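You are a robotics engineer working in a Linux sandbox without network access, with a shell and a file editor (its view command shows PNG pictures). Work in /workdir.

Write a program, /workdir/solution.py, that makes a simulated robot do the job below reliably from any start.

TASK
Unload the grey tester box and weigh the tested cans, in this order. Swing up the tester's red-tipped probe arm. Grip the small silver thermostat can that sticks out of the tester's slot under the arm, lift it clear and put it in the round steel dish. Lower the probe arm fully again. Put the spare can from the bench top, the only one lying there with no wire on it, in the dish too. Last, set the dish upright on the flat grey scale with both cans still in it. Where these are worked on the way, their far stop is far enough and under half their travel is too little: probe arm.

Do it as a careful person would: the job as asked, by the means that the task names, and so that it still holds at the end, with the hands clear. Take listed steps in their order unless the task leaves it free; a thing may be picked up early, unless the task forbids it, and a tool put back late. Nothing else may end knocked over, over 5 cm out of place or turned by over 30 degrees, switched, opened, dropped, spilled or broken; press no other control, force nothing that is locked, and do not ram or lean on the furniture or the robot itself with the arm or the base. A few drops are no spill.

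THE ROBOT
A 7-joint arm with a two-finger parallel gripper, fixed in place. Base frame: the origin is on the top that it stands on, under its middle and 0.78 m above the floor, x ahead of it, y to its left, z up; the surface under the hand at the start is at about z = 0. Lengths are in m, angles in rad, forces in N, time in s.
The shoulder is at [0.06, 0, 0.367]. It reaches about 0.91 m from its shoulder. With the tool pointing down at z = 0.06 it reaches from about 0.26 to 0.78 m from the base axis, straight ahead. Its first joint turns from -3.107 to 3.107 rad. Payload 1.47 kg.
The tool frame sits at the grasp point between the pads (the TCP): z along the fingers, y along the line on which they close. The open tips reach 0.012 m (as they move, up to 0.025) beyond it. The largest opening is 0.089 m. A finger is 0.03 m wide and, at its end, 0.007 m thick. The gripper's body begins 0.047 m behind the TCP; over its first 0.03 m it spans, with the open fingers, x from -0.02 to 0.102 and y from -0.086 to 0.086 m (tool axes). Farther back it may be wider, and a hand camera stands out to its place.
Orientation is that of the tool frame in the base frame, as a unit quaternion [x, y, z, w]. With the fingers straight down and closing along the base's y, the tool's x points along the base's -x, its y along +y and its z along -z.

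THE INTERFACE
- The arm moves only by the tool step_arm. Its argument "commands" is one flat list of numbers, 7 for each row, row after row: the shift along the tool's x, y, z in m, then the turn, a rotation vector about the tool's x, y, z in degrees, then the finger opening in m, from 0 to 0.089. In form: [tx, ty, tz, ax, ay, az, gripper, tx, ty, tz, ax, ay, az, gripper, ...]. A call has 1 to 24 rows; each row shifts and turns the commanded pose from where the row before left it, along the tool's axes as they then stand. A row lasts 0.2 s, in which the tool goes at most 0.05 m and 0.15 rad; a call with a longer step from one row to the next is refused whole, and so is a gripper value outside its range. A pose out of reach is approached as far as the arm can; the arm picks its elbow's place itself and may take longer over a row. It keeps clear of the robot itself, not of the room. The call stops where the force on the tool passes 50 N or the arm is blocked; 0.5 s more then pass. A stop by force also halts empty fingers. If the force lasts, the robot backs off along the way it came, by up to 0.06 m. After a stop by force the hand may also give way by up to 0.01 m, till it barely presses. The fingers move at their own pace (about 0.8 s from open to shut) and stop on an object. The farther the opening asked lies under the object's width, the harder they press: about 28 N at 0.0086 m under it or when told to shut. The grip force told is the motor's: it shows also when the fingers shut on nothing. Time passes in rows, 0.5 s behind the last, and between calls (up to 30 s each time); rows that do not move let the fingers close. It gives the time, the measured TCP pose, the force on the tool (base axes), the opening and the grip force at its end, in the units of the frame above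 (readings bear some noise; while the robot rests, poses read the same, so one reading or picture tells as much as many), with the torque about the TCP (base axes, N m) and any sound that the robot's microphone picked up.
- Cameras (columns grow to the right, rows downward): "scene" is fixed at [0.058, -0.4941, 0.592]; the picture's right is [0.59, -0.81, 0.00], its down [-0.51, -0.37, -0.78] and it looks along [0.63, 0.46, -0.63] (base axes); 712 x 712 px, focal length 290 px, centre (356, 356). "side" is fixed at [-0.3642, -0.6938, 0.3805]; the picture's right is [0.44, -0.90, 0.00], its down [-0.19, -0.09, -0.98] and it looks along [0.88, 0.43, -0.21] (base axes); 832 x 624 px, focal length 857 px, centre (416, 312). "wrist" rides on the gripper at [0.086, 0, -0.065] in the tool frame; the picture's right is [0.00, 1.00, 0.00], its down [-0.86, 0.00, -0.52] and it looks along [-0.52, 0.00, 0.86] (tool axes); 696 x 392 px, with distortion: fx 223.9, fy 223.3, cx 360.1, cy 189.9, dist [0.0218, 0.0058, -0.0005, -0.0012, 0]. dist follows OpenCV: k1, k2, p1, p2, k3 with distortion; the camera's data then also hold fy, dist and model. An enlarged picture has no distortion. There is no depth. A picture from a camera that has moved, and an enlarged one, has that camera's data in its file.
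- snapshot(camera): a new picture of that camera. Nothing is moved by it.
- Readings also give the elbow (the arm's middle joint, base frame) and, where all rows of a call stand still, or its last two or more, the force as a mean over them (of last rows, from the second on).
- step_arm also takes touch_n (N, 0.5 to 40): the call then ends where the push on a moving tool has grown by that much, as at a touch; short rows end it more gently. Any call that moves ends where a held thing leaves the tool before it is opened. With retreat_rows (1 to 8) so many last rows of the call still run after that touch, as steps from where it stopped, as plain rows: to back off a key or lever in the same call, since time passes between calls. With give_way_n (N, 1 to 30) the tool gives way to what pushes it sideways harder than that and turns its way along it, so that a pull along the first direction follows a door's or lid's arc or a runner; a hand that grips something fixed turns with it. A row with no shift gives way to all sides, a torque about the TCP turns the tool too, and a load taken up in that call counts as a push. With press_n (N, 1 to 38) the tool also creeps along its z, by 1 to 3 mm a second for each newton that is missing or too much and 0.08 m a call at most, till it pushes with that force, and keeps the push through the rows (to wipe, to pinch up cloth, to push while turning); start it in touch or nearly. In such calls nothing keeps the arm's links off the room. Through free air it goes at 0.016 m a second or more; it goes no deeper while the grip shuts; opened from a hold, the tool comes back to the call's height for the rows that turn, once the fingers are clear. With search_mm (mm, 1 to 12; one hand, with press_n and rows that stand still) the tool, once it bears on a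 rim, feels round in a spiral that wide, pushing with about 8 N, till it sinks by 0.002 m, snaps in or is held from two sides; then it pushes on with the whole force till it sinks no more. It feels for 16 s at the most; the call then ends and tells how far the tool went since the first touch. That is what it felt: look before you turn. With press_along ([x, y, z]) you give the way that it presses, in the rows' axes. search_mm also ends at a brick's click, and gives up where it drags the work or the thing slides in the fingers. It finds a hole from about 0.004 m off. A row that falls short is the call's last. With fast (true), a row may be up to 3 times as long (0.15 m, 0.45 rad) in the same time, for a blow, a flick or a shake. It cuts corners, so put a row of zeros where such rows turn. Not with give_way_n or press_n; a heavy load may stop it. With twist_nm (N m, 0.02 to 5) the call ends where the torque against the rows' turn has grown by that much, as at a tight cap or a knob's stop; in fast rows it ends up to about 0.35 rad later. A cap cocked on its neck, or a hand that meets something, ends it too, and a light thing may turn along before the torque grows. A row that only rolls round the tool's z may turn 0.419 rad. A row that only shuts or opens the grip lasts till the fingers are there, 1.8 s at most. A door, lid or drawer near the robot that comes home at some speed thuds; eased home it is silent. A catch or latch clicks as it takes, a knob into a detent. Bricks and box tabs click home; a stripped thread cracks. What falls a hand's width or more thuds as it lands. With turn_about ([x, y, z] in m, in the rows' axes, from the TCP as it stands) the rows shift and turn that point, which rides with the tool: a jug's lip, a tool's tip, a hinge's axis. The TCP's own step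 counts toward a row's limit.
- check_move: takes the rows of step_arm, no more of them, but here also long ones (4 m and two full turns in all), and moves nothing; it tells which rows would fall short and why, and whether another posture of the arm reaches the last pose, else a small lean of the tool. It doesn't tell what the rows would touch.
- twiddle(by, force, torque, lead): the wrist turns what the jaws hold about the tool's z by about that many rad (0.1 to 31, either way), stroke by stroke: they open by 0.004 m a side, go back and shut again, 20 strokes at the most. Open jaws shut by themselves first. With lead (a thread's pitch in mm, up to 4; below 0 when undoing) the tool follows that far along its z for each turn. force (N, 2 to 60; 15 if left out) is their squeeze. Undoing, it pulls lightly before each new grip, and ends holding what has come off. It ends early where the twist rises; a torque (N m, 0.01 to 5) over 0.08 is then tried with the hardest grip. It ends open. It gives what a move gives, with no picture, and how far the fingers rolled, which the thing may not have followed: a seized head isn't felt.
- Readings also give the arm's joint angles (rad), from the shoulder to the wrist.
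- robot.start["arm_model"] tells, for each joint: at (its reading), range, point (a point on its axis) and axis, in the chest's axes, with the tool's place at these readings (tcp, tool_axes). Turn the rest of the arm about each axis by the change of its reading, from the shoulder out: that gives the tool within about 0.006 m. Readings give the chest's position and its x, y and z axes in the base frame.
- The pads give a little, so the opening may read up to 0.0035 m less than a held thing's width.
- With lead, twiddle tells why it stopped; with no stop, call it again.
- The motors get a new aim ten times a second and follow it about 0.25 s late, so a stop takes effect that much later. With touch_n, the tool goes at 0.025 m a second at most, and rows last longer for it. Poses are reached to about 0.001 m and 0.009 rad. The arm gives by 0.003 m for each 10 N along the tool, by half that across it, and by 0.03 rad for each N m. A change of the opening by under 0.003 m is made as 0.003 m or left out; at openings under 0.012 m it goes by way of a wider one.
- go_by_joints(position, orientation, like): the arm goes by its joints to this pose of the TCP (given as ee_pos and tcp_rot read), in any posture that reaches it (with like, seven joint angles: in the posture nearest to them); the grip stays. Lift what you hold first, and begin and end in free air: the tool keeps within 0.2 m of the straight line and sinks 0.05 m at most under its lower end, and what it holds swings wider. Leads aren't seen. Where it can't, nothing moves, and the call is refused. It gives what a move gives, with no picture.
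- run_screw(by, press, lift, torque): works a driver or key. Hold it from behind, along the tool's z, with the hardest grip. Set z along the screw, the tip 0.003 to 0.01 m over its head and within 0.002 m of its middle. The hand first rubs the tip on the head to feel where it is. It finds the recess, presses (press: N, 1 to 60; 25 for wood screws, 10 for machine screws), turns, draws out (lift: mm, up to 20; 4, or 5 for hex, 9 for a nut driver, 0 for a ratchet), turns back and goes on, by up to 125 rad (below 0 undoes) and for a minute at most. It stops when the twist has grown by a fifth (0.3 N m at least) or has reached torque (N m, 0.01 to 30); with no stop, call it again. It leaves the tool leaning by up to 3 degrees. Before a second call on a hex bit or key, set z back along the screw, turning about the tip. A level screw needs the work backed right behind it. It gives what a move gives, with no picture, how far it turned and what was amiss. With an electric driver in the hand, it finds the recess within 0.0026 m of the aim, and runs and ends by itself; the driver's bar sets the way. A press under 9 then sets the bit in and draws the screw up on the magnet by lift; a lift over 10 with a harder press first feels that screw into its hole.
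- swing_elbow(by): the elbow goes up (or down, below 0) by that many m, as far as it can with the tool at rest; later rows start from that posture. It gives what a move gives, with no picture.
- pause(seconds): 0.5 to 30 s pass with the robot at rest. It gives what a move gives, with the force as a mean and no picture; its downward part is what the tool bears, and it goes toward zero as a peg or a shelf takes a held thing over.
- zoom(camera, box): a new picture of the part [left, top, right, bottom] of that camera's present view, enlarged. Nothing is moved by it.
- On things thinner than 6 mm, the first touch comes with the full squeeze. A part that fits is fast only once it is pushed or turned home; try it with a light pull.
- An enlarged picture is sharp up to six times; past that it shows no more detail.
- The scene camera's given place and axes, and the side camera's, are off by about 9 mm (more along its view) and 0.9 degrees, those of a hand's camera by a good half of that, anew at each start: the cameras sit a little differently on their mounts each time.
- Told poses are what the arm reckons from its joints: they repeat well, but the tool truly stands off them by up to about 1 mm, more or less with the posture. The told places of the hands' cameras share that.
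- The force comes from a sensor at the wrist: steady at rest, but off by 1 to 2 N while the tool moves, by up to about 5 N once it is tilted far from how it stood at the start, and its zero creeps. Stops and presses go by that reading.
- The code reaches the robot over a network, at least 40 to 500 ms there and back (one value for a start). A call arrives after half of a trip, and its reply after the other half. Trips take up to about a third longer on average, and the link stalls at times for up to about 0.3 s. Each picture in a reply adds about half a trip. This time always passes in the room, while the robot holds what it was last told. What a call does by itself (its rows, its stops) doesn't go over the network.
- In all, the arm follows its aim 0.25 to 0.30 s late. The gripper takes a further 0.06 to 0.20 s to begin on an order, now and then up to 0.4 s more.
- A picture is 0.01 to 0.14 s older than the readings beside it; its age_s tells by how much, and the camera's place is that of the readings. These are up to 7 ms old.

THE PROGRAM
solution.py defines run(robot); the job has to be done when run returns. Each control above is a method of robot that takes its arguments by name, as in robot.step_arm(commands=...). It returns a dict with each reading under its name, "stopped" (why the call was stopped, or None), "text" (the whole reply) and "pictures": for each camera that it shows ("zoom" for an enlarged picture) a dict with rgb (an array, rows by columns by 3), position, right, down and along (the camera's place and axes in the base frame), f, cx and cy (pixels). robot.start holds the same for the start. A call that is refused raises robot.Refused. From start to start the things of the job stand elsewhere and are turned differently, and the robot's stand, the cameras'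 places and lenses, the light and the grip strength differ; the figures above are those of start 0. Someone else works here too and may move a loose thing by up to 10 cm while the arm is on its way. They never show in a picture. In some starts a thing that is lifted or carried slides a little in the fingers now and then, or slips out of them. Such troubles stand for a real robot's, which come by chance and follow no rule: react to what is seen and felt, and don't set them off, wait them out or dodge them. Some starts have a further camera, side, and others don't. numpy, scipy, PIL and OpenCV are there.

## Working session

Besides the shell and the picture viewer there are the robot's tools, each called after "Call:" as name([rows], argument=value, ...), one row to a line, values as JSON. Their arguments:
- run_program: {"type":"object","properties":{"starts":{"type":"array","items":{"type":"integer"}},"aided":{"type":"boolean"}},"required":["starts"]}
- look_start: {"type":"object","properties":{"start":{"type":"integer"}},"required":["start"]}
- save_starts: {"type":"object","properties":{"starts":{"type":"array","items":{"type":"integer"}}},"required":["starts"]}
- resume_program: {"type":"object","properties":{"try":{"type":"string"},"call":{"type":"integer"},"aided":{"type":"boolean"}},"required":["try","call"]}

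Start 0 reads:
time: 0.0
ee_pos: [0.3911, 0.071, 0.3807]
tcp_rot: [0.001, 1.0, 0.0, 0.001]
force: [0.0, 0.0, 0.0]
wrist_torque: [0.0, 0.0, 0.0]
opening: 0.0888
grip_force: 0.1
joint angles: [1.211, -0.719, -0.757, 2.313, -0.476, 1.412, -2.468]
elbow: [0.0359, -0.1658, 0.6129]
chest position: [0.0001, -0.0, 0.367]
chest axes: [[1.0, 0.0, 0.0], [0.0, 1.0, 0.0], [0.0, 0.0, 1.0]]
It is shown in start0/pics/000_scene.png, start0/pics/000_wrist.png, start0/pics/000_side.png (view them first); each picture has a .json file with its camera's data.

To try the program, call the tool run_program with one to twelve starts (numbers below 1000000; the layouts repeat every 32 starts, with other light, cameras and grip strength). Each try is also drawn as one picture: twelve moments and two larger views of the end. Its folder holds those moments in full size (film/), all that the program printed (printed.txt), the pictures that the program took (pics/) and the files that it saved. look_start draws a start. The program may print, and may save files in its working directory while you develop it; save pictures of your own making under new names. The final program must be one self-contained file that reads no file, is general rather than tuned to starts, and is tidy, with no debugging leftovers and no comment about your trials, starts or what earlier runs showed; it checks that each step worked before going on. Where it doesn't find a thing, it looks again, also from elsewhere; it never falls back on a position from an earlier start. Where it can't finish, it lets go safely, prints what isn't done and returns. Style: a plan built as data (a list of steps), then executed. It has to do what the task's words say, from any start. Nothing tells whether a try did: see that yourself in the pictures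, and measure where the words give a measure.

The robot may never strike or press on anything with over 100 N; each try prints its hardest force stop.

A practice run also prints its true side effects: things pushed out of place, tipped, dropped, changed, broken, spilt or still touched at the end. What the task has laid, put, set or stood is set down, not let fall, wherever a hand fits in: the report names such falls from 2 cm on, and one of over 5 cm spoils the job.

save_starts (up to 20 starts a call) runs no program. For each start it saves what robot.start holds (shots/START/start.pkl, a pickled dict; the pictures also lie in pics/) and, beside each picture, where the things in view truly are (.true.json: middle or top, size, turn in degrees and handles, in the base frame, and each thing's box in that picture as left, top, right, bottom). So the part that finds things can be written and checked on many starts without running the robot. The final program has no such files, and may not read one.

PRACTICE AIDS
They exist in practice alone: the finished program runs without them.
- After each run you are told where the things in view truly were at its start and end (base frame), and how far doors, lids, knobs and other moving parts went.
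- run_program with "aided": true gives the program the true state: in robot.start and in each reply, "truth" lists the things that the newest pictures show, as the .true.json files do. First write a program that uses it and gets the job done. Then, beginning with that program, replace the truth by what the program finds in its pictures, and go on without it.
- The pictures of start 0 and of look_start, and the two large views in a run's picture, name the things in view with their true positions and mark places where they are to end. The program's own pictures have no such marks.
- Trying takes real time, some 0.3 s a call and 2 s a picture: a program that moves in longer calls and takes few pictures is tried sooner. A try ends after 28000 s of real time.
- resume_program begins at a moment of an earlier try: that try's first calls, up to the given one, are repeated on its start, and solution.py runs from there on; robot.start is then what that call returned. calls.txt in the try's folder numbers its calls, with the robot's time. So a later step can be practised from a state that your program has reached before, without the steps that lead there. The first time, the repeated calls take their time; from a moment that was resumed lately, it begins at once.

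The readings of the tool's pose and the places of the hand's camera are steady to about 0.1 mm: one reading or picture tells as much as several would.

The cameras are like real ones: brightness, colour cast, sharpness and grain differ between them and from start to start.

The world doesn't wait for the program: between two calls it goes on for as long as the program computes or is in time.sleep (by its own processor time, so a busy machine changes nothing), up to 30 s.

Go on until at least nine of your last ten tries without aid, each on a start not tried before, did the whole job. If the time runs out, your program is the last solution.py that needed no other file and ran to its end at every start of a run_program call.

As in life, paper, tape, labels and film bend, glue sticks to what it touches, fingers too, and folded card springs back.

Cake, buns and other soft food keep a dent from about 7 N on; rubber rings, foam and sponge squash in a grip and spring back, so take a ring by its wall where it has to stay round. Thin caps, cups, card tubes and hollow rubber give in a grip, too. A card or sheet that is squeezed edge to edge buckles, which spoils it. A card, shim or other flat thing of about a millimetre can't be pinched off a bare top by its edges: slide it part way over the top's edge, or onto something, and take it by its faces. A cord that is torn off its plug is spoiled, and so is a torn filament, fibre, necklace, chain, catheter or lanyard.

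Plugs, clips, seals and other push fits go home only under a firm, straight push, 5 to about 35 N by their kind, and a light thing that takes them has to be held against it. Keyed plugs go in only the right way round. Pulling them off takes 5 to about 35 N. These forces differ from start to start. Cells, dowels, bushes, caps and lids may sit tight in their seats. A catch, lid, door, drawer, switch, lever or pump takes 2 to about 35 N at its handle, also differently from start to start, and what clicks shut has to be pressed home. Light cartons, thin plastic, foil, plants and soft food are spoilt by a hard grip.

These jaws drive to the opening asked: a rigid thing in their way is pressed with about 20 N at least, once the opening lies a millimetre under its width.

```bash
cd /workdir; ls -laR . | head -60; cat start0/pics/*.json; nproc; free -g; python3 -V; pip list 2>/dev/null
```

```text
.:
total 16
drwxr-xr-x  4 agent agent 4096 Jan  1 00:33 .
drwxr-xr-x 22 root  root  4096 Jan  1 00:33 ..
drwxr-xr-x  2 agent agent 4096 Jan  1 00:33 pics
drwxr-xr-x  3 agent agent 4096 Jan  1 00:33 start0

./pics:
total 8
drwxr-xr-x 2 agent agent 4096 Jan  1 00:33 .
drwxr-xr-x 4 agent agent 4096 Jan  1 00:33 ..

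./start0:
total 12
drwxr-xr-x 3 agent agent 4096 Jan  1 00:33 .
drwxr-xr-x 4 agent agent 4096 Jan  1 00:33 ..
drwxr-xr-x 2 agent agent 4096 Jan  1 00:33 pics

./start0/pics:
total 1752
drwxr-xr-x 2 agent agent   4096 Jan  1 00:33 .
drwxr-xr-x 3 agent agent   4096 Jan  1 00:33 ..
-rw-r--r-- 1 agent agent    196 Jan  1  1970 000_scene.json
-rw-r--r-- 1 agent agent 709560 Jan  1  1970 000_scene.png
-rw-r--r-- 1 agent agent    199 Jan  1  1970 000_side.json
-rw-r--r-- 1 agent agent 665097 Jan  1  1970 000_side.png
-rw-r--r-- 1 agent agent    276 Jan  1  1970 000_wrist.json
-rw-r--r-- 1 agent agent 392850 Jan  1  1970 000_wrist.png
{"position": [0.058, -0.4941, 0.592], "right": [0.5931, -0.8051, 0.0], "down": [-0.506, -0.3727, -0.7778], "along": [0.6263, 0.4614, -0.6285], "f": 290.3, "cx": 356.0, "cy": 356.0, "age_s": 0.075}{"position": [-0.3642, -0.6938, 0.3805], "right": [0.4379, -0.899, 0.0], "down": [-0.1852, -0.0902, -0.9785], "along": [0.8797, 0.4285, -0.2061], "f": 857.2, "cx": 416.0, "cy": 312.0, "age_s": 0.074}{"position": [0.3045, 0.0723, 0.4452], "right": [0.0008, 1.0, -0.0004], "down": [0.8556, -0.0005, 0.5176], "along": [0.5176, -0.0006, -0.8557], "f": 223.9, "cx": 360.1, "cy": 189.9, "fy": 223.3, "dist": [0.0218, 0.0058, -0.0005, -0.0012, 0], "model": "radial", "age_s": 0.048}2
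               total        used        free      shared  buff/cache   available
Mem:               3           0           3           0           0           3
Swap:              0           0           0
Python 3.13.15
```

View /workdir/start0/pics/000_scene.png

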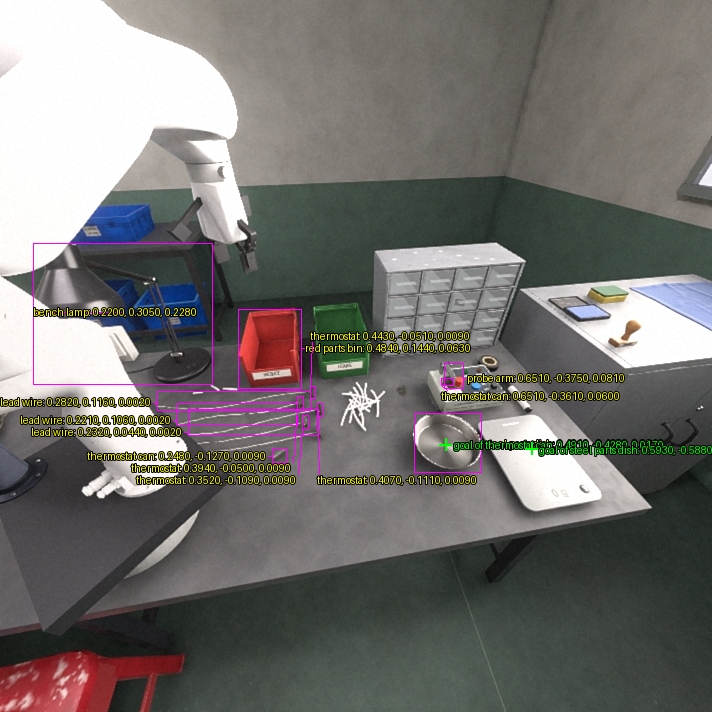

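View /workdir/start0/pics/000_wrist.png

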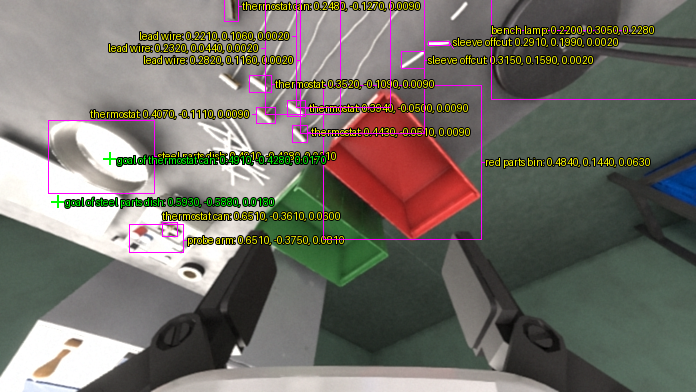

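View /workdir/start0/pics/000_side.png

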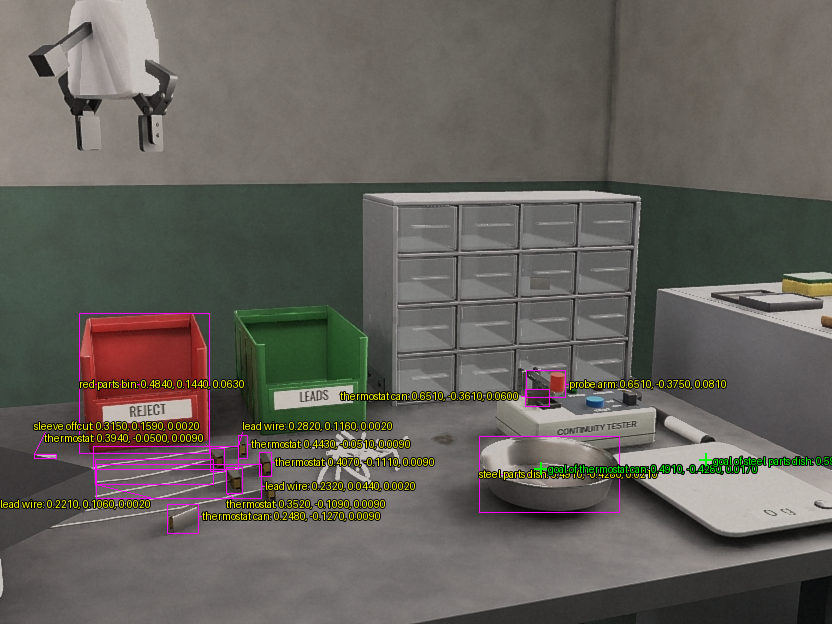

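Call:
save_starts(starts=[0,1,2,3,4,5,6,7,8,9,10,11,12,13,14,15,16,17,18,19])

```text
shots/0: start.pkl, pics/000_scene.true.json, pics/000_wrist.true.json, pics/000_side.true.json
shots/1: start.pkl, pics/000_scene.true.json, pics/000_wrist.true.json, pics/000_side.true.json
shots/2: start.pkl, pics/000_scene.true.json, pics/000_wrist.true.json, pics/000_side.true.json
shots/3: start.pkl, pics/000_scene.true.json, pics/000_wrist.true.json, pics/000_side.true.json
shots/4: start.pkl, pics/000_scene.true.json, pics/000_wrist.true.json, pics/000_side.true.json
shots/5: start.pkl, pics/000_scene.true.json, pics/000_wrist.true.json, pics/000_side.true.json
shots/6: start.pkl, pics/000_scene.true.json, pics/000_wrist.true.json, pics/000_side.true.json
shots/7: start.pkl, pics/000_scene.true.json, pics/000_wrist.true.json, pics/000_side.true.json
shots/8: start.pkl, pics/000_scene.true.json, pics/000_wrist.true.json, pics/000_side.true.json
shots/9: start.pkl, pics/000_scene.true.json, pics/000_wrist.true.json, pics/000_side.true.json
shots/10: start.pkl, pics/000_scene.true.json, pics/000_wrist.true.json, pics/000_side.true.json
shots/11: start.pkl, pics/000_scene.true.json, pics/000_wrist.true.json, pics/000_side.true.json
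shots/12: start.pkl, pics/000_scene.true.json, pics/000_wrist.true.json, pics/000_side.true.json
shots/13: start.pkl, pics/000_scene.true.json, pics/000_wrist.true.json, pics/000_side.true.json
shots/14: start.pkl, pics/000_scene.true.json, pics/000_wrist.true.json, pics/000_side.true.json
shots/15: start.pkl, pics/000_scene.true.json, pics/000_wrist.true.json, pics/000_side.true.json
shots/16: start.pkl, pics/000_scene.true.json, pics/000_wrist.true.json, pics/000_side.true.json
shots/17: start.pkl, pics/000_scene.true.json, pics/000_wrist.true.json, pics/000_side.true.json
shots/18: start.pkl, pics/000_scene.true.json, pics/000_wrist.true.json, pics/000_side.true.json
shots/19: start.pkl, pics/000_scene.true.json, pics/000_wrist.true.json, pics/000_side.true.json
```

```bash
cd /workdir; ls -R shots | head -40; cat shots/0/pics/*.true.json; python3 -c "
import numpy, scipy, cv2, PIL; print(numpy.__version__, scipy.__version__, cv2.__version__, PIL.__version__)
import importlib
for m in ['torch','sklearn','matplotlib','numba','skimage']:
    try: importlib.import_module(m); print(m,'ok')
    except Exception as e: print(m,'no')
"; which gcc g++ cc
```

```text
shots:
0
1
10
11
12
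13
14
15
16
17
18
19
2
3
4
5
6
7
8
9

shots/0:
pics
start.pkl

shots/0/pics:
000_scene.json
000_scene.png
000_scene.true.json
000_side.json
000_side.png
000_side.true.json
000_wrist.json
000_wrist.png
000_wrist.true.json

shots/1:
pics
start.pkl
{"time_s": 0.0, "things": [{"name": "probe arm", "centre": [0.651, -0.375, 0.081], "handles": [[0.633, -0.392, 0.091]], "moves": "turns", "axis": [-0.71, 0.71, 0.0], "pivot": [0.689, -0.337, 0.08], "now": -3.0, "shut_open": [-3.0, 100.0], "box": [444, 363, 463, 388]}, {"name": "thermostat can", "centre": [0.651, -0.361, 0.06], "size": [0.03, 0.009, 0.018], "yaw": -45.0, "tilt": 0, "foot_top_z": [0.051, 0.069], "box": [441, 378, 453, 385]}, {"name": "steel parts dish", "centre": [0.491, -0.428, 0.021], "size": [0.15, 0.146, 0.042], "yaw": -127.0, "tilt": 0, "foot_top_z": [0.0, 0.042], "box": [414, 413, 481, 472]}, {"name": "thermostat can", "centre": [0.248, -0.127, 0.009], "size": [0.03, 0.009, 0.018], "yaw": -10.0, "tilt": 0, "foot_top_z": [0.0, 0.018], "box": [272, 448, 286, 462]}, {"name": "counting scale pan", "top": [0.593, -0.588, 0.018], "size": [0.146, 0.14], "yaw": -45.0}, {"name": "red parts bin", "centre": [0.484, 0.144, 0.063], "size": [0.15, 0.235, 0.125], "yaw": -45.0, "tilt": 0, "foot_top_z": [0.0, 0.125], "handles": [[0.403, 0.063, 0.065]], "box": [238, 309, 301, 388]}, {"name": "thermostat", "centre": [0.394, -0.05, 0.009], "size": [0.03, 0.009, 0.018], "yaw": 54.0, "tilt": 0, "foot_top_z": [0.0, 0.018], "box": [297, 396, 303, 409]}, {"name": "thermostat", "centre": [0.443, -0.051, 0.009], "size": [0.03, 0.009, 0.018], "yaw": 37.0, "tilt": 0, "foot_top_z": [0.0, 0.018], "box": [310, 386, 315, 398]}, {"name": "sleeve offcut", "centre": [0.315, 0.159, 0.002], "size": [0.041, 0.005, 0.005], "yaw": -57.0, "tilt": 0,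 "foot_top_z": [0.0, 0.005]}, {"name": "lead wire", "centre": [0.282, 0.116, 0.002], "corners": [[0.143, 0.296, 0.001], [0.143, 0.296, 0.001], [0.441, -0.047, 0.009], [0.441, -0.047, 0.009]], "top_z": 0.009, "box": [157, 391, 310, 410]}, {"name": "bench lamp", "centre": [0.22, 0.305, 0.228], "size": [0.17, 0.374, 0.456], "yaw": -45.0, "tilt": 0, "foot_top_z": [0.0, 0.456], "box": [33, 243, 212, 384]}, {"name": "sleeve offcut", "centre": [0.291, 0.199, 0.002], "size": [0.033, 0.005, 0.005], "yaw": -87.0, "tilt": 0, "foot_top_z": [0.0, 0.005]}, {"name": "lead wire", "centre": [0.232, 0.044, 0.002], "corners": [[0.404, -0.108, 0.009], [0.079, 0.214, 0.001], [0.079, 0.214, 0.001], [0.404, -0.108, 0.009]], "top_z": 0.009, "box": [188, 409, 318, 435]}, {"name": "thermostat", "centre": [0.407, -0.111, 0.009], "size": [0.03, 0.009, 0.018], "yaw": 46.0, "tilt": 0, "foot_top_z": [0.0, 0.018], "box": [317, 403, 322, 416]}, {"name": "thermostat", "centre": [0.352, -0.109, 0.009], "size": [0.03, 0.009, 0.018], "yaw": 52.0, "tilt": 0, "foot_top_z": [0.0, 0.018], "box": [302, 415, 308, 429]}, {"name": "lead wire", "centre": [0.221, 0.106, 0.002], "corners": [[0.39, -0.048, 0.009], [0.066, 0.274, 0.001], [0.066, 0.274, 0.001], [0.39, -0.048, 0.009]], "top_z": 0.009, "box": [177, 403, 297, 425]}]}{"time_s": 0.0, "things": [{"name": "probe arm", "centre": [0.651, -0.375, 0.081], "handles": [[0.633, -0.392, 0.091]], "moves": "turns", "axis": [-0.71, 0.71, 0.0], "pivot": [0.689, -0.337, 0.08], "now": -3.0, "shut_open": [-3.0, 100.0], "box": [526, 370, 565, 397]}, {"name": "thermostat can", "centre": [0.651, -0.361, 0.06], "size": [0.03, 0.009, 0.018], "yaw": -45.0, "tilt": 0, "foot_top_z": [0.051, 0.069], "box": [525, 389, 549, 406]}, {"name": "steel parts dish", "centre": [0.491, -0.428, 0.021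], "size": [0.15, 0.146, 0.042], "yaw": -127.0, "tilt": 0, "foot_top_z": [0.0, 0.042], "box": [479, 436, 619, 512]}, {"name": "thermostat can", "centre": [0.248, -0.127, 0.009], "size": [0.03, 0.009, 0.018], "yaw": -10.0, "tilt": 0, "foot_top_z": [0.0, 0.018], "box": [167, 504, 198, 533]}, {"name": "counting scale pan", "top": [0.593, -0.588, 0.018], "size": [0.146, 0.14], "yaw": -45.0}, {"name": "red parts bin", "centre": [0.484, 0.144, 0.063], "size": [0.15, 0.235, 0.125], "yaw": -45.0, "tilt": 0, "foot_top_z": [0.0, 0.125], "handles": [[0.403, 0.063, 0.065]], "box": [79, 313, 209, 453]}, {"name": "thermostat", "centre": [0.394, -0.05, 0.009], "size": [0.03, 0.009, 0.018], "yaw": 54.0, "tilt": 0, "foot_top_z": [0.0, 0.018], "box": [210, 448, 224, 471]}, {"name": "thermostat", "centre": [0.443, -0.051, 0.009], "size": [0.03, 0.009, 0.018], "yaw": 37.0, "tilt": 0, "foot_top_z": [0.0, 0.018], "box": [238, 435, 247, 458]}, {"name": "sleeve offcut", "centre": [0.315, 0.159, 0.002], "size": [0.041, 0.005, 0.005], "yaw": -57.0, "tilt": 0, "foot_top_z": [0.0, 0.005], "box": [34, 454, 56, 458]}, {"name": "lead wire", "centre": [0.282, 0.116, 0.002], "corners": [[0.143, 0.296, 0.001], [0.143, 0.296, 0.001], [0.441, -0.047, 0.009], [0.441, -0.047, 0.009]], "top_z": 0.009, "box": [93, 446, 238, 469]}, {"name": "bench lamp", "centre": [0.22, 0.305, 0.228], "size": [0.17, 0.374, 0.456], "yaw": -45.0, "tilt": 0, "foot_top_z": [0.0, 0.456]}, {"name": "sleeve offcut", "centre": [0.291, 0.199, 0.002], "size": [0.033, 0.005, 0.005], "yaw": -87.0, "tilt": 0, "foot_top_z": [0.0, 0.005]}, {"name": "lead wire", "centre": [0.232, 0.044, 0.002], "corners": [[0.404, -0.108, 0.009], [0.079, 0.214, 0.001], [0.079, 0.214, 0.001], [0.404, -0.108, 0.009]], "top_z": 0.009, "box": [96, 464, 261, 498]},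 {"name": "thermostat", "centre": [0.407, -0.111, 0.009], "size": [0.03, 0.009, 0.018], "yaw": 46.0, "tilt": 0, "foot_top_z": [0.0, 0.018], "box": [259, 452, 271, 476]}, {"name": "thermostat", "centre": [0.352, -0.109, 0.009], "size": [0.03, 0.009, 0.018], "yaw": 52.0, "tilt": 0, "foot_top_z": [0.0, 0.018], "box": [226, 467, 242, 493]}, {"name": "lead wire", "centre": [0.221, 0.106, 0.002], "corners": [[0.39, -0.048, 0.009], [0.066, 0.274, 0.001], [0.066, 0.274, 0.001], [0.39, -0.048, 0.009]], "top_z": 0.009, "box": [95, 459, 213, 484]}]}{"time_s": 0.0, "things": [{"name": "probe arm", "centre": [0.651, -0.375, 0.081], "handles": [[0.633, -0.392, 0.091]], "moves": "turns", "axis": [-0.71, 0.71, 0.0], "pivot": [0.689, -0.337, 0.08], "now": -3.0, "shut_open": [-3.0, 100.0], "box": [129, 224, 183, 252]}, {"name": "thermostat can", "centre": [0.651, -0.361, 0.06], "size": [0.03, 0.009, 0.018], "yaw": -45.0, "tilt": 0, "foot_top_z": [0.051, 0.069], "box": [162, 222, 177, 236]}, {"name": "steel parts dish", "centre": [0.491, -0.428, 0.021], "size": [0.15, 0.146, 0.042], "yaw": -127.0, "tilt": 0, "foot_top_z": [0.0, 0.042], "box": [48, 120, 154, 193]}, {"name": "thermostat can", "centre": [0.248, -0.127, 0.009], "size": [0.03, 0.009, 0.018], "yaw": -10.0, "tilt": 0, "foot_top_z": [0.0, 0.018], "box": [224, -9, 238, 21]}, {"name": "counting scale pan", "top": [0.593, -0.588, 0.018], "size": [0.146, 0.14], "yaw": -45.0}, {"name": "red parts bin", "centre": [0.484, 0.144, 0.063], "size": [0.15, 0.235, 0.125], "yaw": -45.0, "tilt": 0, "foot_top_z": [0.0, 0.125], "handles": [[0.403, 0.063, 0.065]], "box": [323, 85, 481, 239]}, {"name": "thermostat", "centre": [0.394, -0.05, 0.009], "size": [0.03, 0.009, 0.018], "yaw": 54.0, "tilt": 0, "foot_top_z": [0.0, 0.018], "box": [287, 100, 305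, 116]}, {"name": "thermostat", "centre": [0.443, -0.051, 0.009], "size": [0.03, 0.009, 0.018], "yaw": 37.0, "tilt": 0, "foot_top_z": [0.0, 0.018], "box": [292, 125, 307, 142]}, {"name": "sleeve offcut", "centre": [0.315, 0.159, 0.002], "size": [0.041, 0.005, 0.005], "yaw": -57.0, "tilt": 0, "foot_top_z": [0.0, 0.005], "box": [401, 51, 424, 68]}, {"name": "lead wire", "centre": [0.282, 0.116, 0.002], "corners": [[0.143, 0.296, 0.001], [0.143, 0.296, 0.001], [0.441, -0.047, 0.009], [0.441, -0.047, 0.009]], "top_z": 0.009, "box": [300, -16, 424, 133]}, {"name": "bench lamp", "centre": [0.22, 0.305, 0.228], "size": [0.17, 0.374, 0.456], "yaw": -45.0, "tilt": 0, "foot_top_z": [0.0, 0.456], "box": [491, -38, 768, 99]}, {"name": "sleeve offcut", "centre": [0.291, 0.199, 0.002], "size": [0.033, 0.005, 0.005], "yaw": -87.0, "tilt": 0, "foot_top_z": [0.0, 0.005], "box": [428, 41, 449, 45]}, {"name": "lead wire", "centre": [0.232, 0.044, 0.002], "corners": [[0.404, -0.108, 0.009], [0.079, 0.214, 0.001], [0.079, 0.214, 0.001], [0.404, -0.108, 0.009]], "top_z": 0.009, "box": [265, -16, 340, 114]}, {"name": "thermostat", "centre": [0.407, -0.111, 0.009], "size": [0.03, 0.009, 0.018], "yaw": 46.0, "tilt": 0, "foot_top_z": [0.0, 0.018], "box": [256, 107, 275, 123]}, {"name": "thermostat", "centre": [0.352, -0.109, 0.009], "size": [0.03, 0.009, 0.018], "yaw": 52.0, "tilt": 0, "foot_top_z": [0.0, 0.018], "box": [249, 75, 271, 92]}, {"name": "lead wire", "centre": [0.221, 0.106, 0.002], "corners": [[0.39, -0.048, 0.009], [0.066, 0.274, 0.001], [0.066, 0.274, 0.001], [0.39, -0.048, 0.009]], "top_z": 0.009, "box": [296, -16, 390, 107]}]}2.3.5 1.16.1 4.12.0 12.3.0
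torch no
sklearn no
matplotlib no
numba no
skimage nowhich: no gcc in (/usr/local/sbin:/usr/local/bin:/usr/sbin:/usr/bin:/sbin:/bin)
which: no g++ in (/usr/local/sbin:/usr/local/bin:/usr/sbin:/usr/bin:/sbin:/bin)
which: no cc in (/usr/local/sbin:/usr/local/bin:/usr/sbin:/usr/bin:/sbin:/bin)
```

```bash
cd /workdir; cat > summ.py <<'E'
import pickle, json, glob, numpy as np, sys
for s in sorted(int(x.split('/')[1]) for x in glob.glob('shots/*')):
    d=pickle.load(open(f'shots/{s}/start.pkl','rb'))
    if s==0:
        for k,v in d.items():
            if k!='pictures': print(k,v)
        for k,v in d['pictures'].items(): print(k,{a:(b if a!='rgb' else b.shape) for a,b in v.items()})
    T={}
    for f in glob.glob(f'shots/{s}/pics/*.true.json'):
        for t in json.load(open(f))['things']:
            T[(t['name'],tuple(t.get('centre',t.get('top'))))]=t
    print('==',s,list(d['pictures']),np.round(d['ee_pos'],3),np.round(d['tcp_rot'],2), np.round(d['pictures']['scene']['position'],2),np.round(d['pictures']['scene']['along'],2), d['pictures']['scene']['f'], d['pictures']['wrist']['f'])
    for (n,c),t in sorted(T.items()):
        if n in('probe arm','thermostat can','steel parts dish','counting scale pan'):
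            print('   ',n,c,{k:v for k,v in t.items() if k in('size','yaw','handles','pivot','now','shut_open','axis')})
    print('    others',sorted(set(n for n,c in T)), sum(n=='thermostat' for n,c in T))
E
python3 summ.py
```

```text
stopped None
text time: 0.0
ee_pos: [0.3911, 0.071, 0.3807]
tcp_rot: [0.001, 1.0, 0.0, 0.001]
force: [0.0, 0.0, 0.0]
wrist_torque: [0.0, 0.0, 0.0]
opening: 0.0888
grip_force: 0.1
joint angles: [1.211, -0.719, -0.757, 2.313, -0.476, 1.412, -2.468]
elbow: [0.0359, -0.1658, 0.6129]
chest position: [0.0001, -0.0, 0.367]
chest axes: [[1.0, 0.0, 0.0], [0.0, 1.0, 0.0], [0.0, 0.0, 1.0]]
time 0.0
ee_pos [0.3911, 0.071, 0.3807]
tcp_rot [0.001, 1.0, 0.0, 0.001]
force [0.0, 0.0, 0.0]
wrist_torque [0.0, 0.0, 0.0]
opening 0.0888
grip_force 0.1
joint angles [1.211, -0.719, -0.757, 2.313, -0.476, 1.412, -2.468]
elbow [0.0359, -0.1658, 0.6129]
chest position [0.0001, -0.0, 0.367]
chest axes [[1.0, 0.0, 0.0], [0.0, 1.0, 0.0], [0.0, 0.0, 1.0]]
arm_model {'at': [1.21161, -0.71838, -0.75747, 2.31204, -0.47613, 1.41267, -2.46755], 'range': [[-3.05433, 3.05433], [-2.02458, 2.05949], [-3.05433, 3.05433], [-0.05236, 3.15905], [-3.05433, 3.05433], [-1.65806, 3.10669], [-3.05433, 3.05433]], 'point': [[0.06, 0.0, 0.0], [0.06, 0.0, 0.0], [-0.0078, -0.1805, 0.2206], [0.0361, -0.1663, 0.2457], [0.3312, 0.0235, 0.2605], [0.3312, 0.0235, 0.2605], [0.3908, 0.0709, 0.1637]], 'axis': [[0.0, 0.0, 1.0], [-0.9362, 0.3516, 0.0], [-0.2314, -0.6162, 0.7529], [-0.4984, 0.7397, 0.4522], [0.7725, 0.6156, -0.1556], [-0.6233, 0.782, -0.0006], [0.0019, 0.0007, -1.0]], 'slides': [False, False, False, False, False, False, False], 'tcp': [0.391, 0.071, 0.0139], 'tool_axes': [[-1.0, 0.0011, -0.0019], [0.0011, 1.0, 0.0007], [0.0019, 0.0007, -1.0]]}
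scene {'position': array([ 0.058 , -0.4941,  0.592 ]), 'right': array([ 0.5931, -0.8051,  0.    ]), 'down': array([-0.506 , -0.3727, -0.7778]), 'along': array([ 0.6263,  0.4614, -0.6285]), 'f': 290.3, 'cx': 356.0, 'cy': 356.0, 'age_s': 0.075, 'rgb': (712, 712, 3)}
wrist {'position': array([0.3045, 0.0723, 0.4452]), 'right': array([ 8.e-04,  1.e+00, -4.e-04]), 'down': array([ 8.556e-01, -5.000e-04,  5.176e-01]), 'along': array([ 5.176e-01, -6.000e-04, -8.557e-01]), 'f': 223.9, 'cx': 360.1, 'cy': 189.9, 'fy': 223.3, 'dist': array([ 0.0218,  0.0058, -0.0005, -0.0012,  0.    ]), 'model': 'radial', 'age_s': 0.048, 'rgb': (392, 696, 3)}
side {'position': array([-0.3642, -0.6938,  0.3805]), 'right': array([ 0.4379, -0.899 ,  0.    ]), 'down': array([-0.1852, -0.0902, -0.9785]), 'along': array([ 0.8797,  0.4285, -0.2061]), 'f': 857.2, 'cx': 416.0, 'cy': 312.0, 'age_s': 0.074, 'rgb': (624, 832, 3)}
== 0 ['scene', 'wrist', 'side'] [0.391 0.071 0.381] [0. 1. 0. 0.] [ 0.06 -0.49  0.59] [ 0.63  0.46 -0.63] 290.3 223.9
    counting scale pan (0.593, -0.588, 0.018) {'size': [0.146, 0.14], 'yaw': -45.0}
    probe arm (0.651, -0.375, 0.081) {'handles': [[0.633, -0.392, 0.091]], 'axis': [-0.71, 0.71, 0.0], 'pivot': [0.689, -0.337, 0.08], 'now': -3.0, 'shut_open': [-3.0, 100.0]}
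    steel parts dish (0.491, -0.428, 0.021) {'size': [0.15, 0.146, 0.042], 'yaw': -127.0}
    thermostat can (0.248, -0.127, 0.009) {'size': [0.03, 0.009, 0.018], 'yaw': -10.0}
    thermostat can (0.651, -0.361, 0.06) {'size': [0.03, 0.009, 0.018], 'yaw': -45.0}
    others ['bench lamp', 'counting scale pan', 'lead wire', 'probe arm', 'red parts bin', 'sleeve offcut', 'steel parts dish', 'thermostat', 'thermostat can'] 4
== 1 ['scene', 'wrist', 'side'] [0.461 0.03  0.309] [ 0.  1.  0. -0.] [0.05 0.64 0.75] [ 0.16 -0.58 -0.8 ] 276.0 223.9
    counting scale pan (0.738, 0.053, 0.018) {'size': [0.146, 0.14], 'yaw': 0.0}
    probe arm (0.625, 0.245, 0.081) {'handles': [[0.625, 0.22, 0.091]], 'axis': [-1.0, 0.0, 0.0], 'pivot': [0.625, 0.299, 0.08], 'now': -3.0, 'shut_open': [-3.0, 100.0]}
    steel parts dish (0.342, 0.025, 0.021) {'size': [0.15, 0.146, 0.042], 'yaw': 12.0}
    thermostat can (0.455, -0.079, 0.009) {'size': [0.03, 0.009, 0.018], 'yaw': -87.0}
    thermostat can (0.615, 0.255, 0.06) {'size': [0.03, 0.009, 0.018], 'yaw': 0.0}
    others ['counting scale pan', 'probe arm', 'sleeve', 'steel parts dish', 'test key', 'thermostat', 'thermostat can'] 1
== 2 ['scene', 'wrist', 'side'] [ 0.221 -0.303  0.389] [0. 1. 0. 0.] [0.4  0.64 0.6 ] [ 0.01 -0.98 -0.18] 362.9 223.9
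    counting scale pan (0.511, -0.506, 0.018) {'size': [0.146, 0.14], 'yaw': -45.0}
    probe arm (0.58, -0.304, 0.081) {'handles': [[0.562, -0.321, 0.091]], 'axis': [-0.71, 0.71, 0.0], 'pivot': [0.618, -0.266, 0.08], 'now': -3.0, 'shut_open': [-3.0, 100.0]}
    steel parts dish (0.336, -0.426, 0.021) {'size': [0.15, 0.146, 0.042], 'yaw': -45.0}
    thermostat can (0.178, -0.165, 0.009) {'size': [0.03, 0.009, 0.018], 'yaw': -18.0}
    thermostat can (0.58, -0.29, 0.06) {'size': [0.03, 0.009, 0.018], 'yaw': -45.0}
    others ['counting scale pan', 'probe arm', 'sleeve', 'steel parts dish', 'thermostat', 'thermostat can'] 1
== 3 ['scene', 'wrist', 'side'] [0.437 0.079 0.395] [0. 1. 0. 0.] [0.06 0.64 0.59] [ 0.51 -0.66 -0.55] 353.0 223.9
    counting scale pan (0.711, 0.053, 0.018) {'size': [0.146, 0.14], 'yaw': 0.0}
    probe arm (0.525, 0.245, 0.081) {'handles': [[0.525, 0.22, 0.091]], 'axis': [-1.0, 0.0, 0.0], 'pivot': [0.525, 0.299, 0.08], 'now': -3.0, 'shut_open': [-3.0, 100.0]}
    steel parts dish (0.355, 0.026, 0.021) {'size': [0.15, 0.146, 0.042], 'yaw': -110.0}
    thermostat can (0.201, 0.092, 0.009) {'size': [0.03, 0.009, 0.018], 'yaw': 161.0}
    thermostat can (0.515, 0.255, 0.06) {'size': [0.03, 0.009, 0.018], 'yaw': 0.0}
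    others ['counting scale pan', 'probe arm', 'sleeve', 'steel parts dish', 'test key', 'tester power switch', 'thermostat can'] 0
== 4 ['scene', 'wrist', 'side'] [ 0.461 -0.018  0.394] [ 0.  1. -0.  0.] [0.06 0.49 0.59] [ 0.63 -0.57 -0.52] 350.3 223.9
    counting scale pan (0.847, 0.053, 0.018) {'size': [0.146, 0.14], 'yaw': 0.0}
    probe arm (0.775, 0.245, 0.081) {'handles': [[0.775, 0.22, 0.091]], 'axis': [-1.0, 0.0, 0.0], 'pivot': [0.775, 0.299, 0.08], 'now': -3.0, 'shut_open': [-3.0, 100.0]}
    steel parts dish (0.599, -0.014, 0.021) {'size': [0.15, 0.146, 0.042], 'yaw': 156.0}
    thermostat can (0.371, -0.026, 0.009) {'size': [0.03, 0.009, 0.018], 'yaw': -25.0}
    thermostat can (0.765, 0.255, 0.06) {'size': [0.03, 0.009, 0.018], 'yaw': 0.0}
    others ['counting scale pan', 'probe arm', 'steel parts dish', 'thermostat', 'thermostat can'] 1
== 5 ['scene', 'wrist', 'side'] [ 0.45  -0.021  0.302] [0. 1. 0. 0.] [0.22 0.64 0.75] [-0.01 -0.89 -0.46] 292.5 223.9
    counting scale pan (0.67, -0.051, 0.018) {'size': [0.146, 0.14], 'yaw': 0.0}
    probe arm (0.525, 0.195, 0.081) {'handles': [[0.525, 0.17, 0.091]], 'axis': [-1.0, 0.0, 0.0], 'pivot': [0.525, 0.249, 0.08], 'now': -3.0, 'shut_open': [-3.0, 100.0]}
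    steel parts dish (0.363, -0.014, 0.021) {'size': [0.15, 0.146, 0.042], 'yaw': 117.0}
    thermostat can (0.336, 0.114, 0.009) {'size': [0.03, 0.009, 0.018], 'yaw': 91.0}
    thermostat can (0.506, 0.232, 0.059) {'size': [0.03, 0.009, 0.018], 'yaw': -162.0}
    others ['counting scale', 'counting scale pan', 'counting scale tare button', 'probe arm', 'sleeve', 'steel parts dish', 'test key', 'tester power switch', 'thermostat can'] 0
== 6 ['scene', 'wrist', 'side'] [0.15  0.024 0.188] [ 0.97  0.15 -0.18  0.  ] [0.22 0.49 0.59] [ 0.14 -0.52 -0.84] 282.9 223.9
    counting scale pan (0.729, 0.003, 0.018) {'size': [0.146, 0.14], 'yaw': 0.0}
    probe arm (0.625, 0.195, 0.081) {'handles': [[0.625, 0.17, 0.091]], 'axis': [-1.0, 0.0, 0.0], 'pivot': [0.625, 0.249, 0.08], 'now': -3.0, 'shut_open': [-3.0, 100.0]}
    steel parts dish (0.495, -0.051, 0.021) {'size': [0.15, 0.146, 0.042], 'yaw': -12.0}
    thermostat can (0.24, 0.046, 0.009) {'size': [0.03, 0.009, 0.018], 'yaw': -61.0}
    thermostat can (0.615, 0.205, 0.06) {'size': [0.03, 0.009, 0.018], 'yaw': 0.0}
    others ['counting scale pan', 'lead wire', 'probe arm', 'sleeve', 'steel parts dish', 'thermostat', 'thermostat can'] 5
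== 7 ['scene', 'wrist', 'side'] [ 0.454 -0.09   0.311] [-0.  1.  0.  0.] [0.22 0.64 0.75] [ 0.02 -0.89 -0.46] 320.7 223.9
    counting scale pan (0.763, 0.003, 0.018) {'size': [0.146, 0.14], 'yaw': 0.0}
    probe arm (0.575, 0.195, 0.081) {'handles': [[0.575, 0.17, 0.091]], 'axis': [-1.0, 0.0, 0.0], 'pivot': [0.575, 0.249, 0.08], 'now': -3.0, 'shut_open': [-3.0, 100.0]}
    steel parts dish (0.557, -0.002, 0.021) {'size': [0.15, 0.146, 0.042], 'yaw': 101.0}
    thermostat can (0.31, -0.063, 0.009) {'size': [0.03, 0.009, 0.018], 'yaw': -141.0}
    thermostat can (0.565, 0.205, 0.06) {'size': [0.03, 0.009, 0.018], 'yaw': 0.0}
    others ['counting scale', 'counting scale pan', 'probe arm', 'sleeve', 'steel parts dish', 'test key', 'tester power switch', 'thermostat', 'thermostat can'] 1
== 8 ['scene', 'wrist', 'side'] [0.46  0.271 0.314] [0. 1. 0. 0.] [ 0.05 -0.64  0.75] [ 0.15  0.78 -0.61] 281.4 223.9
    counting scale pan (0.874, 0.053, 0.018) {'size': [0.146, 0.14], 'yaw': 0.0}
    probe arm (0.775, 0.245, 0.081) {'handles': [[0.775, 0.22, 0.091]], 'axis': [-1.0, 0.0, 0.0], 'pivot': [0.775, 0.299, 0.08], 'now': -3.0, 'shut_open': [-3.0, 100.0]}
    steel parts dish (0.602, -0.041, 0.021) {'size': [0.15, 0.146, 0.042], 'yaw': 175.0}
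    thermostat can (0.695, 0.144, 0.009) {'size': [0.03, 0.009, 0.018], 'yaw': 48.0}
    thermostat can (0.765, 0.255, 0.06) {'size': [0.03, 0.009, 0.018], 'yaw': 0.0}
    others ['counting scale pan', 'probe arm', 'sleeve', 'steel parts dish', 'thermostat', 'thermostat can'] 2
== 9 ['scene', 'wrist', 'side'] [ 0.466 -0.234  0.393] [0. 1. 0. 0.] [0.22 0.49 0.75] [ 0.23 -0.61 -0.76] 296.8 223.9
    counting scale pan (0.72, 0.002, 0.018) {'size': [0.146, 0.14], 'yaw': 0.0}
    probe arm (0.575, 0.245, 0.081) {'handles': [[0.575, 0.22, 0.091]], 'axis': [-1.0, 0.0, 0.0], 'pivot': [0.575, 0.299, 0.08], 'now': -3.0, 'shut_open': [-3.0, 100.0]}
    steel parts dish (0.468, -0.015, 0.021) {'size': [0.15, 0.146, 0.042], 'yaw': -179.0}
    thermostat can (0.266, 0.013, 0.009) {'size': [0.03, 0.009, 0.018], 'yaw': 101.0}
    thermostat can (0.565, 0.255, 0.06) {'size': [0.03, 0.009, 0.018], 'yaw': 0.0}
    others ['counting scale pan', 'probe arm', 'steel parts dish', 'thermostat can'] 0
== 10 ['scene', 'wrist', 'side'] [0.446 0.124 0.317] [-0.  1.  0.  0.] [ 0.23 -0.49  0.75] [ 0.41  0.73 -0.55] 351.7 223.9
    counting scale pan (0.756, 0.053, 0.018) {'size': [0.146, 0.14], 'yaw': 0.0}
    probe arm (0.575, 0.245, 0.081) {'handles': [[0.575, 0.22, 0.091]], 'axis': [-1.0, 0.0, 0.0], 'pivot': [0.575, 0.299, 0.08], 'now': -3.0, 'shut_open': [-3.0, 100.0]}
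    steel parts dish (0.551, -0.033, 0.021) {'size': [0.15, 0.146, 0.042], 'yaw': -6.0}
    thermostat can (0.384, 0.114, 0.009) {'size': [0.03, 0.009, 0.018], 'yaw': -115.0}
    thermostat can (0.565, 0.255, 0.06) {'size': [0.03, 0.009, 0.018], 'yaw': 0.0}
    others ['counting scale pan', 'probe arm', 'sleeve', 'steel parts dish', 'test key', 'tester power switch', 'thermostat can'] 0
== 11 ['scene', 'wrist', 'side'] [0.497 0.014 0.302] [0. 1. 0. 0.] [ 0.06 -0.64  0.75] [ 0.46  0.68 -0.57] 321.9 223.9
    counting scale pan (0.67, 0.093, 0.018) {'size': [0.146, 0.14], 'yaw': 0.0}
    probe arm (0.525, 0.245, 0.081) {'handles': [[0.525, 0.22, 0.091]], 'axis': [-1.0, 0.0, 0.0], 'pivot': [0.525, 0.299, 0.08], 'now': -3.0, 'shut_open': [-3.0, 100.0]}
    steel parts dish (0.302, -0.034, 0.021) {'size': [0.15, 0.146, 0.042], 'yaw': -167.0}
    thermostat can (0.515, 0.255, 0.06) {'size': [0.03, 0.009, 0.018], 'yaw': 0.0}
    thermostat can (0.535, 0.13, 0.009) {'size': [0.03, 0.009, 0.018], 'yaw': -25.0}
    others ['counting scale', 'counting scale pan', 'counting scale tare button', 'probe arm', 'sleeve', 'steel parts dish', 'test key', 'tester power switch', 'thermostat can'] 0
== 12 ['scene', 'wrist', 'side'] [ 0.477 -0.238  0.299] [0. 1. 0. 0.] [ 0.06 -0.5   0.59] [ 0.6   0.23 -0.77] 286.4 223.9
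    counting scale pan (0.77, 0.01, 0.018) {'size': [0.146, 0.14], 'yaw': 0.0}
    probe arm (0.625, 0.245, 0.081) {'handles': [[0.625, 0.22, 0.091]], 'axis': [-1.0, 0.0, 0.0], 'pivot': [0.625, 0.299, 0.08], 'now': -3.0, 'shut_open': [-3.0, 100.0]}
    steel parts dish (0.535, 0.034, 0.021) {'size': [0.15, 0.146, 0.042], 'yaw': -180.0}
    thermostat can (0.348, -0.066, 0.009) {'size': [0.03, 0.009, 0.018], 'yaw': -156.0}
    thermostat can (0.615, 0.255, 0.06) {'size': [0.03, 0.009, 0.018], 'yaw': 0.0}
    others ['counting scale pan', 'probe arm', 'steel parts dish', 'thermostat can'] 0
== 13 ['scene', 'wrist', 'side'] [0.318 0.279 0.304] [0. 1. 0. 0.] [ 0.22 -0.49  0.75] [ 0.24  0.78 -0.58] 321.2 223.9
    counting scale pan (0.714, 0.003, 0.018) {'size': [0.146, 0.14], 'yaw': 0.0}
    probe arm (0.525, 0.195, 0.081) {'handles': [[0.525, 0.17, 0.091]], 'axis': [-1.0, 0.0, 0.0], 'pivot': [0.525, 0.249, 0.08], 'now': -3.0, 'shut_open': [-3.0, 100.0]}
    steel parts dish (0.493, -0.072, 0.021) {'size': [0.15, 0.146, 0.042], 'yaw': -82.0}
    thermostat can (0.226, 0.093, 0.009) {'size': [0.03, 0.009, 0.018], 'yaw': 54.0}
    thermostat can (0.515, 0.205, 0.06) {'size': [0.03, 0.009, 0.018], 'yaw': 0.0}
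    others ['counting scale pan', 'probe arm', 'second left small parts cabinet drawer', 'sleeve', 'steel parts dish', 'thermostat can', 'third left small parts cabinet drawer', 'top left small parts cabinet drawer', 'top second small parts cabinet drawer'] 0
== 14 ['scene', 'wrist', 'side'] [ 0.43  -0.172  0.359] [0. 1. 0. 0.] [ 0.22 -0.64  0.59] [ 0.1   0.85 -0.51] 297.3 223.9
    counting scale pan (0.67, 0.05, 0.018) {'size': [0.146, 0.14], 'yaw': 0.0}
    probe arm (0.525, 0.195, 0.081) {'handles': [[0.525, 0.17, 0.091]], 'axis': [-1.0, 0.0, 0.0], 'pivot': [0.525, 0.249, 0.08], 'now': -3.0, 'shut_open': [-3.0, 100.0]}
    steel parts dish (0.43, -0.055, 0.021) {'size': [0.15, 0.146, 0.042], 'yaw': 103.0}
    thermostat can (0.267, -0.092, 0.009) {'size': [0.03, 0.009, 0.018], 'yaw': 114.0}
    thermostat can (0.515, 0.205, 0.06) {'size': [0.03, 0.009, 0.018], 'yaw': 0.0}
    others ['counting scale pan', 'probe arm', 'steel parts dish', 'thermostat can'] 0
== 15 ['scene', 'wrist', 'side'] [0.476 0.026 0.364] [0. 1. 0. 0.] [ 0.06 -0.49  0.75] [ 0.59  0.48 -0.65] 293.3 223.9
    counting scale pan (0.72, 0.078, 0.018) {'size': [0.146, 0.14], 'yaw': 0.0}
    probe arm (0.575, 0.245, 0.081) {'handles': [[0.575, 0.22, 0.091]], 'axis': [-1.0, 0.0, 0.0], 'pivot': [0.575, 0.299, 0.08], 'now': -3.0, 'shut_open': [-3.0, 100.0]}
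    steel parts dish (0.505, 0.101, 0.021) {'size': [0.15, 0.146, 0.042], 'yaw': 101.0}
    thermostat can (0.342, -0.047, 0.009) {'size': [0.03, 0.009, 0.018], 'yaw': 41.0}
    thermostat can (0.565, 0.255, 0.06) {'size': [0.03, 0.009, 0.018], 'yaw': 0.0}
    others ['counting scale', 'counting scale pan', 'probe arm', 'sleeve', 'steel parts dish', 'test key', 'tester power switch', 'thermostat can'] 0
== 16 ['scene', 'wrist', 'side'] [0.279 0.352 0.334] [0. 1. 0. 0.] [ 0.22 -0.64  0.75] [ 0.15  0.78 -0.61] 310.1 223.9
    counting scale pan (0.655, 0.053, 0.018) {'size': [0.146, 0.14], 'yaw': 0.0}
    probe arm (0.575, 0.245, 0.081) {'handles': [[0.575, 0.22, 0.091]], 'axis': [-1.0, 0.0, 0.0], 'pivot': [0.575, 0.299, 0.08], 'now': -3.0, 'shut_open': [-3.0, 100.0]}
    steel parts dish (0.469, 0.045, 0.021) {'size': [0.15, 0.146, 0.042], 'yaw': 171.0}
    thermostat can (0.407, -0.083, 0.009) {'size': [0.03, 0.009, 0.018], 'yaw': -91.0}
    thermostat can (0.565, 0.255, 0.06) {'size': [0.03, 0.009, 0.018], 'yaw': 0.0}
    others ['counting scale pan', 'green parts bin', 'probe arm', 'second left small parts cabinet drawer', 'sleeve', 'steel parts dish', 'thermostat', 'thermostat can', 'top left small parts cabinet drawer'] 2
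== 17 ['scene', 'wrist', 'side'] [ 0.434 -0.24   0.397] [0. 1. 0. 0.] [ 0.05 -0.64  0.75] [ 0.22  0.61 -0.76] 357.6 223.9
    counting scale pan (0.665, 0.053, 0.018) {'size': [0.146, 0.14], 'yaw': 0.0}
    probe arm (0.575, 0.245, 0.081) {'handles': [[0.575, 0.22, 0.091]], 'axis': [-1.0, 0.0, 0.0], 'pivot': [0.575, 0.299, 0.08], 'now': -3.0, 'shut_open': [-3.0, 100.0]}
    steel parts dish (0.45, -0.013, 0.021) {'size': [0.15, 0.146, 0.042], 'yaw': 78.0}
    thermostat can (0.276, 0.081, 0.009) {'size': [0.03, 0.009, 0.018], 'yaw': 33.0}
    thermostat can (0.565, 0.255, 0.06) {'size': [0.03, 0.009, 0.018], 'yaw': 0.0}
    others ['counting scale pan', 'probe arm', 'steel parts dish', 'thermostat can'] 0
== 18 ['scene', 'wrist', 'side'] [0.402 0.23  0.357] [0. 1. 0. 0.] [ 0.22 -0.49  0.59] [ 0.14  0.87 -0.48] 296.0 223.9
    counting scale pan (0.72, -0.049, 0.018) {'size': [0.146, 0.14], 'yaw': 0.0}
    probe arm (0.575, 0.195, 0.081) {'handles': [[0.575, 0.17, 0.091]], 'axis': [-1.0, 0.0, 0.0], 'pivot': [0.575, 0.249, 0.08], 'now': -3.0, 'shut_open': [-3.0, 100.0]}
    steel parts dish (0.501, 0.035, 0.021) {'size': [0.15, 0.146, 0.042], 'yaw': -75.0}
    thermostat can (0.51, -0.136, 0.009) {'size': [0.03, 0.009, 0.018], 'yaw': -122.0}
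    thermostat can (0.565, 0.205, 0.06) {'size': [0.03, 0.009, 0.018], 'yaw': 0.0}
    others ['counting scale pan', 'probe arm', 'second left small parts cabinet drawer', 'second second small parts cabinet drawer', 'sleeve', 'steel parts dish', 'thermostat can', 'top left small parts cabinet drawer', 'top second small parts cabinet drawer'] 0
== 19 ['scene', 'wrist', 'side'] [0.37  0.145 0.376] [ 0.  1.  0. -0.] [0.06 0.64 0.76] [ 0.56 -0.75 -0.36] 294.9 223.9
    counting scale pan (0.67, 0.044, 0.018) {'size': [0.146, 0.14], 'yaw': 0.0}
    probe arm (0.525, 0.195, 0.081) {'handles': [[0.525, 0.17, 0.091]], 'axis': [-1.0, 0.0, 0.0], 'pivot': [0.525, 0.249, 0.08], 'now': -3.0, 'shut_open': [-3.0, 100.0]}
    steel parts dish (0.442, -0.023, 0.021) {'size': [0.15, 0.146, 0.042], 'yaw': -13.0}
    thermostat can (0.421, 0.083, 0.009) {'size': [0.03, 0.009, 0.018], 'yaw': -6.0}
    thermostat can (0.515, 0.205, 0.06) {'size': [0.03, 0.009, 0.018], 'yaw': 0.0}
    others ['counting scale pan', 'probe arm', 'sleeve', 'steel parts dish', 'test key', 'thermostat can', 'top left small parts cabinet drawer', 'top second small parts cabinet drawer'] 0
```

```bash
cd /workdir; mkdir -p v; python3 -c "
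import cv2,numpy as np
for k in range(0,20,6):
    ims=[cv2.imread(f'shots/{s}/pics/000_scene.png') for s in range(k,min(k+6,20))]
    print([i.shape for i in ims])
    ims=[cv2.resize(i,(660,660)) for i in ims]
    while len(ims)<6: ims.append(ims[0]*0)
    cv2.imwrite(f'v/sc{k}.jpg',np.vstack([np.hstack(ims[:3]),np.hstack(ims[3:])]))
"
```

```text
[(712, 712, 3), (712, 712, 3), (712, 712, 3), (712, 712, 3), (712, 712, 3), (712, 712, 3)]
[(712, 712, 3), (712, 712, 3), (712, 712, 3), (712, 712, 3), (712, 712, 3), (712, 712, 3)]
[(712, 712, 3), (712, 712, 3), (712, 712, 3), (712, 712, 3), (712, 712, 3), (712, 712, 3)]
[(712, 712, 3), (712, 712, 3)]
```

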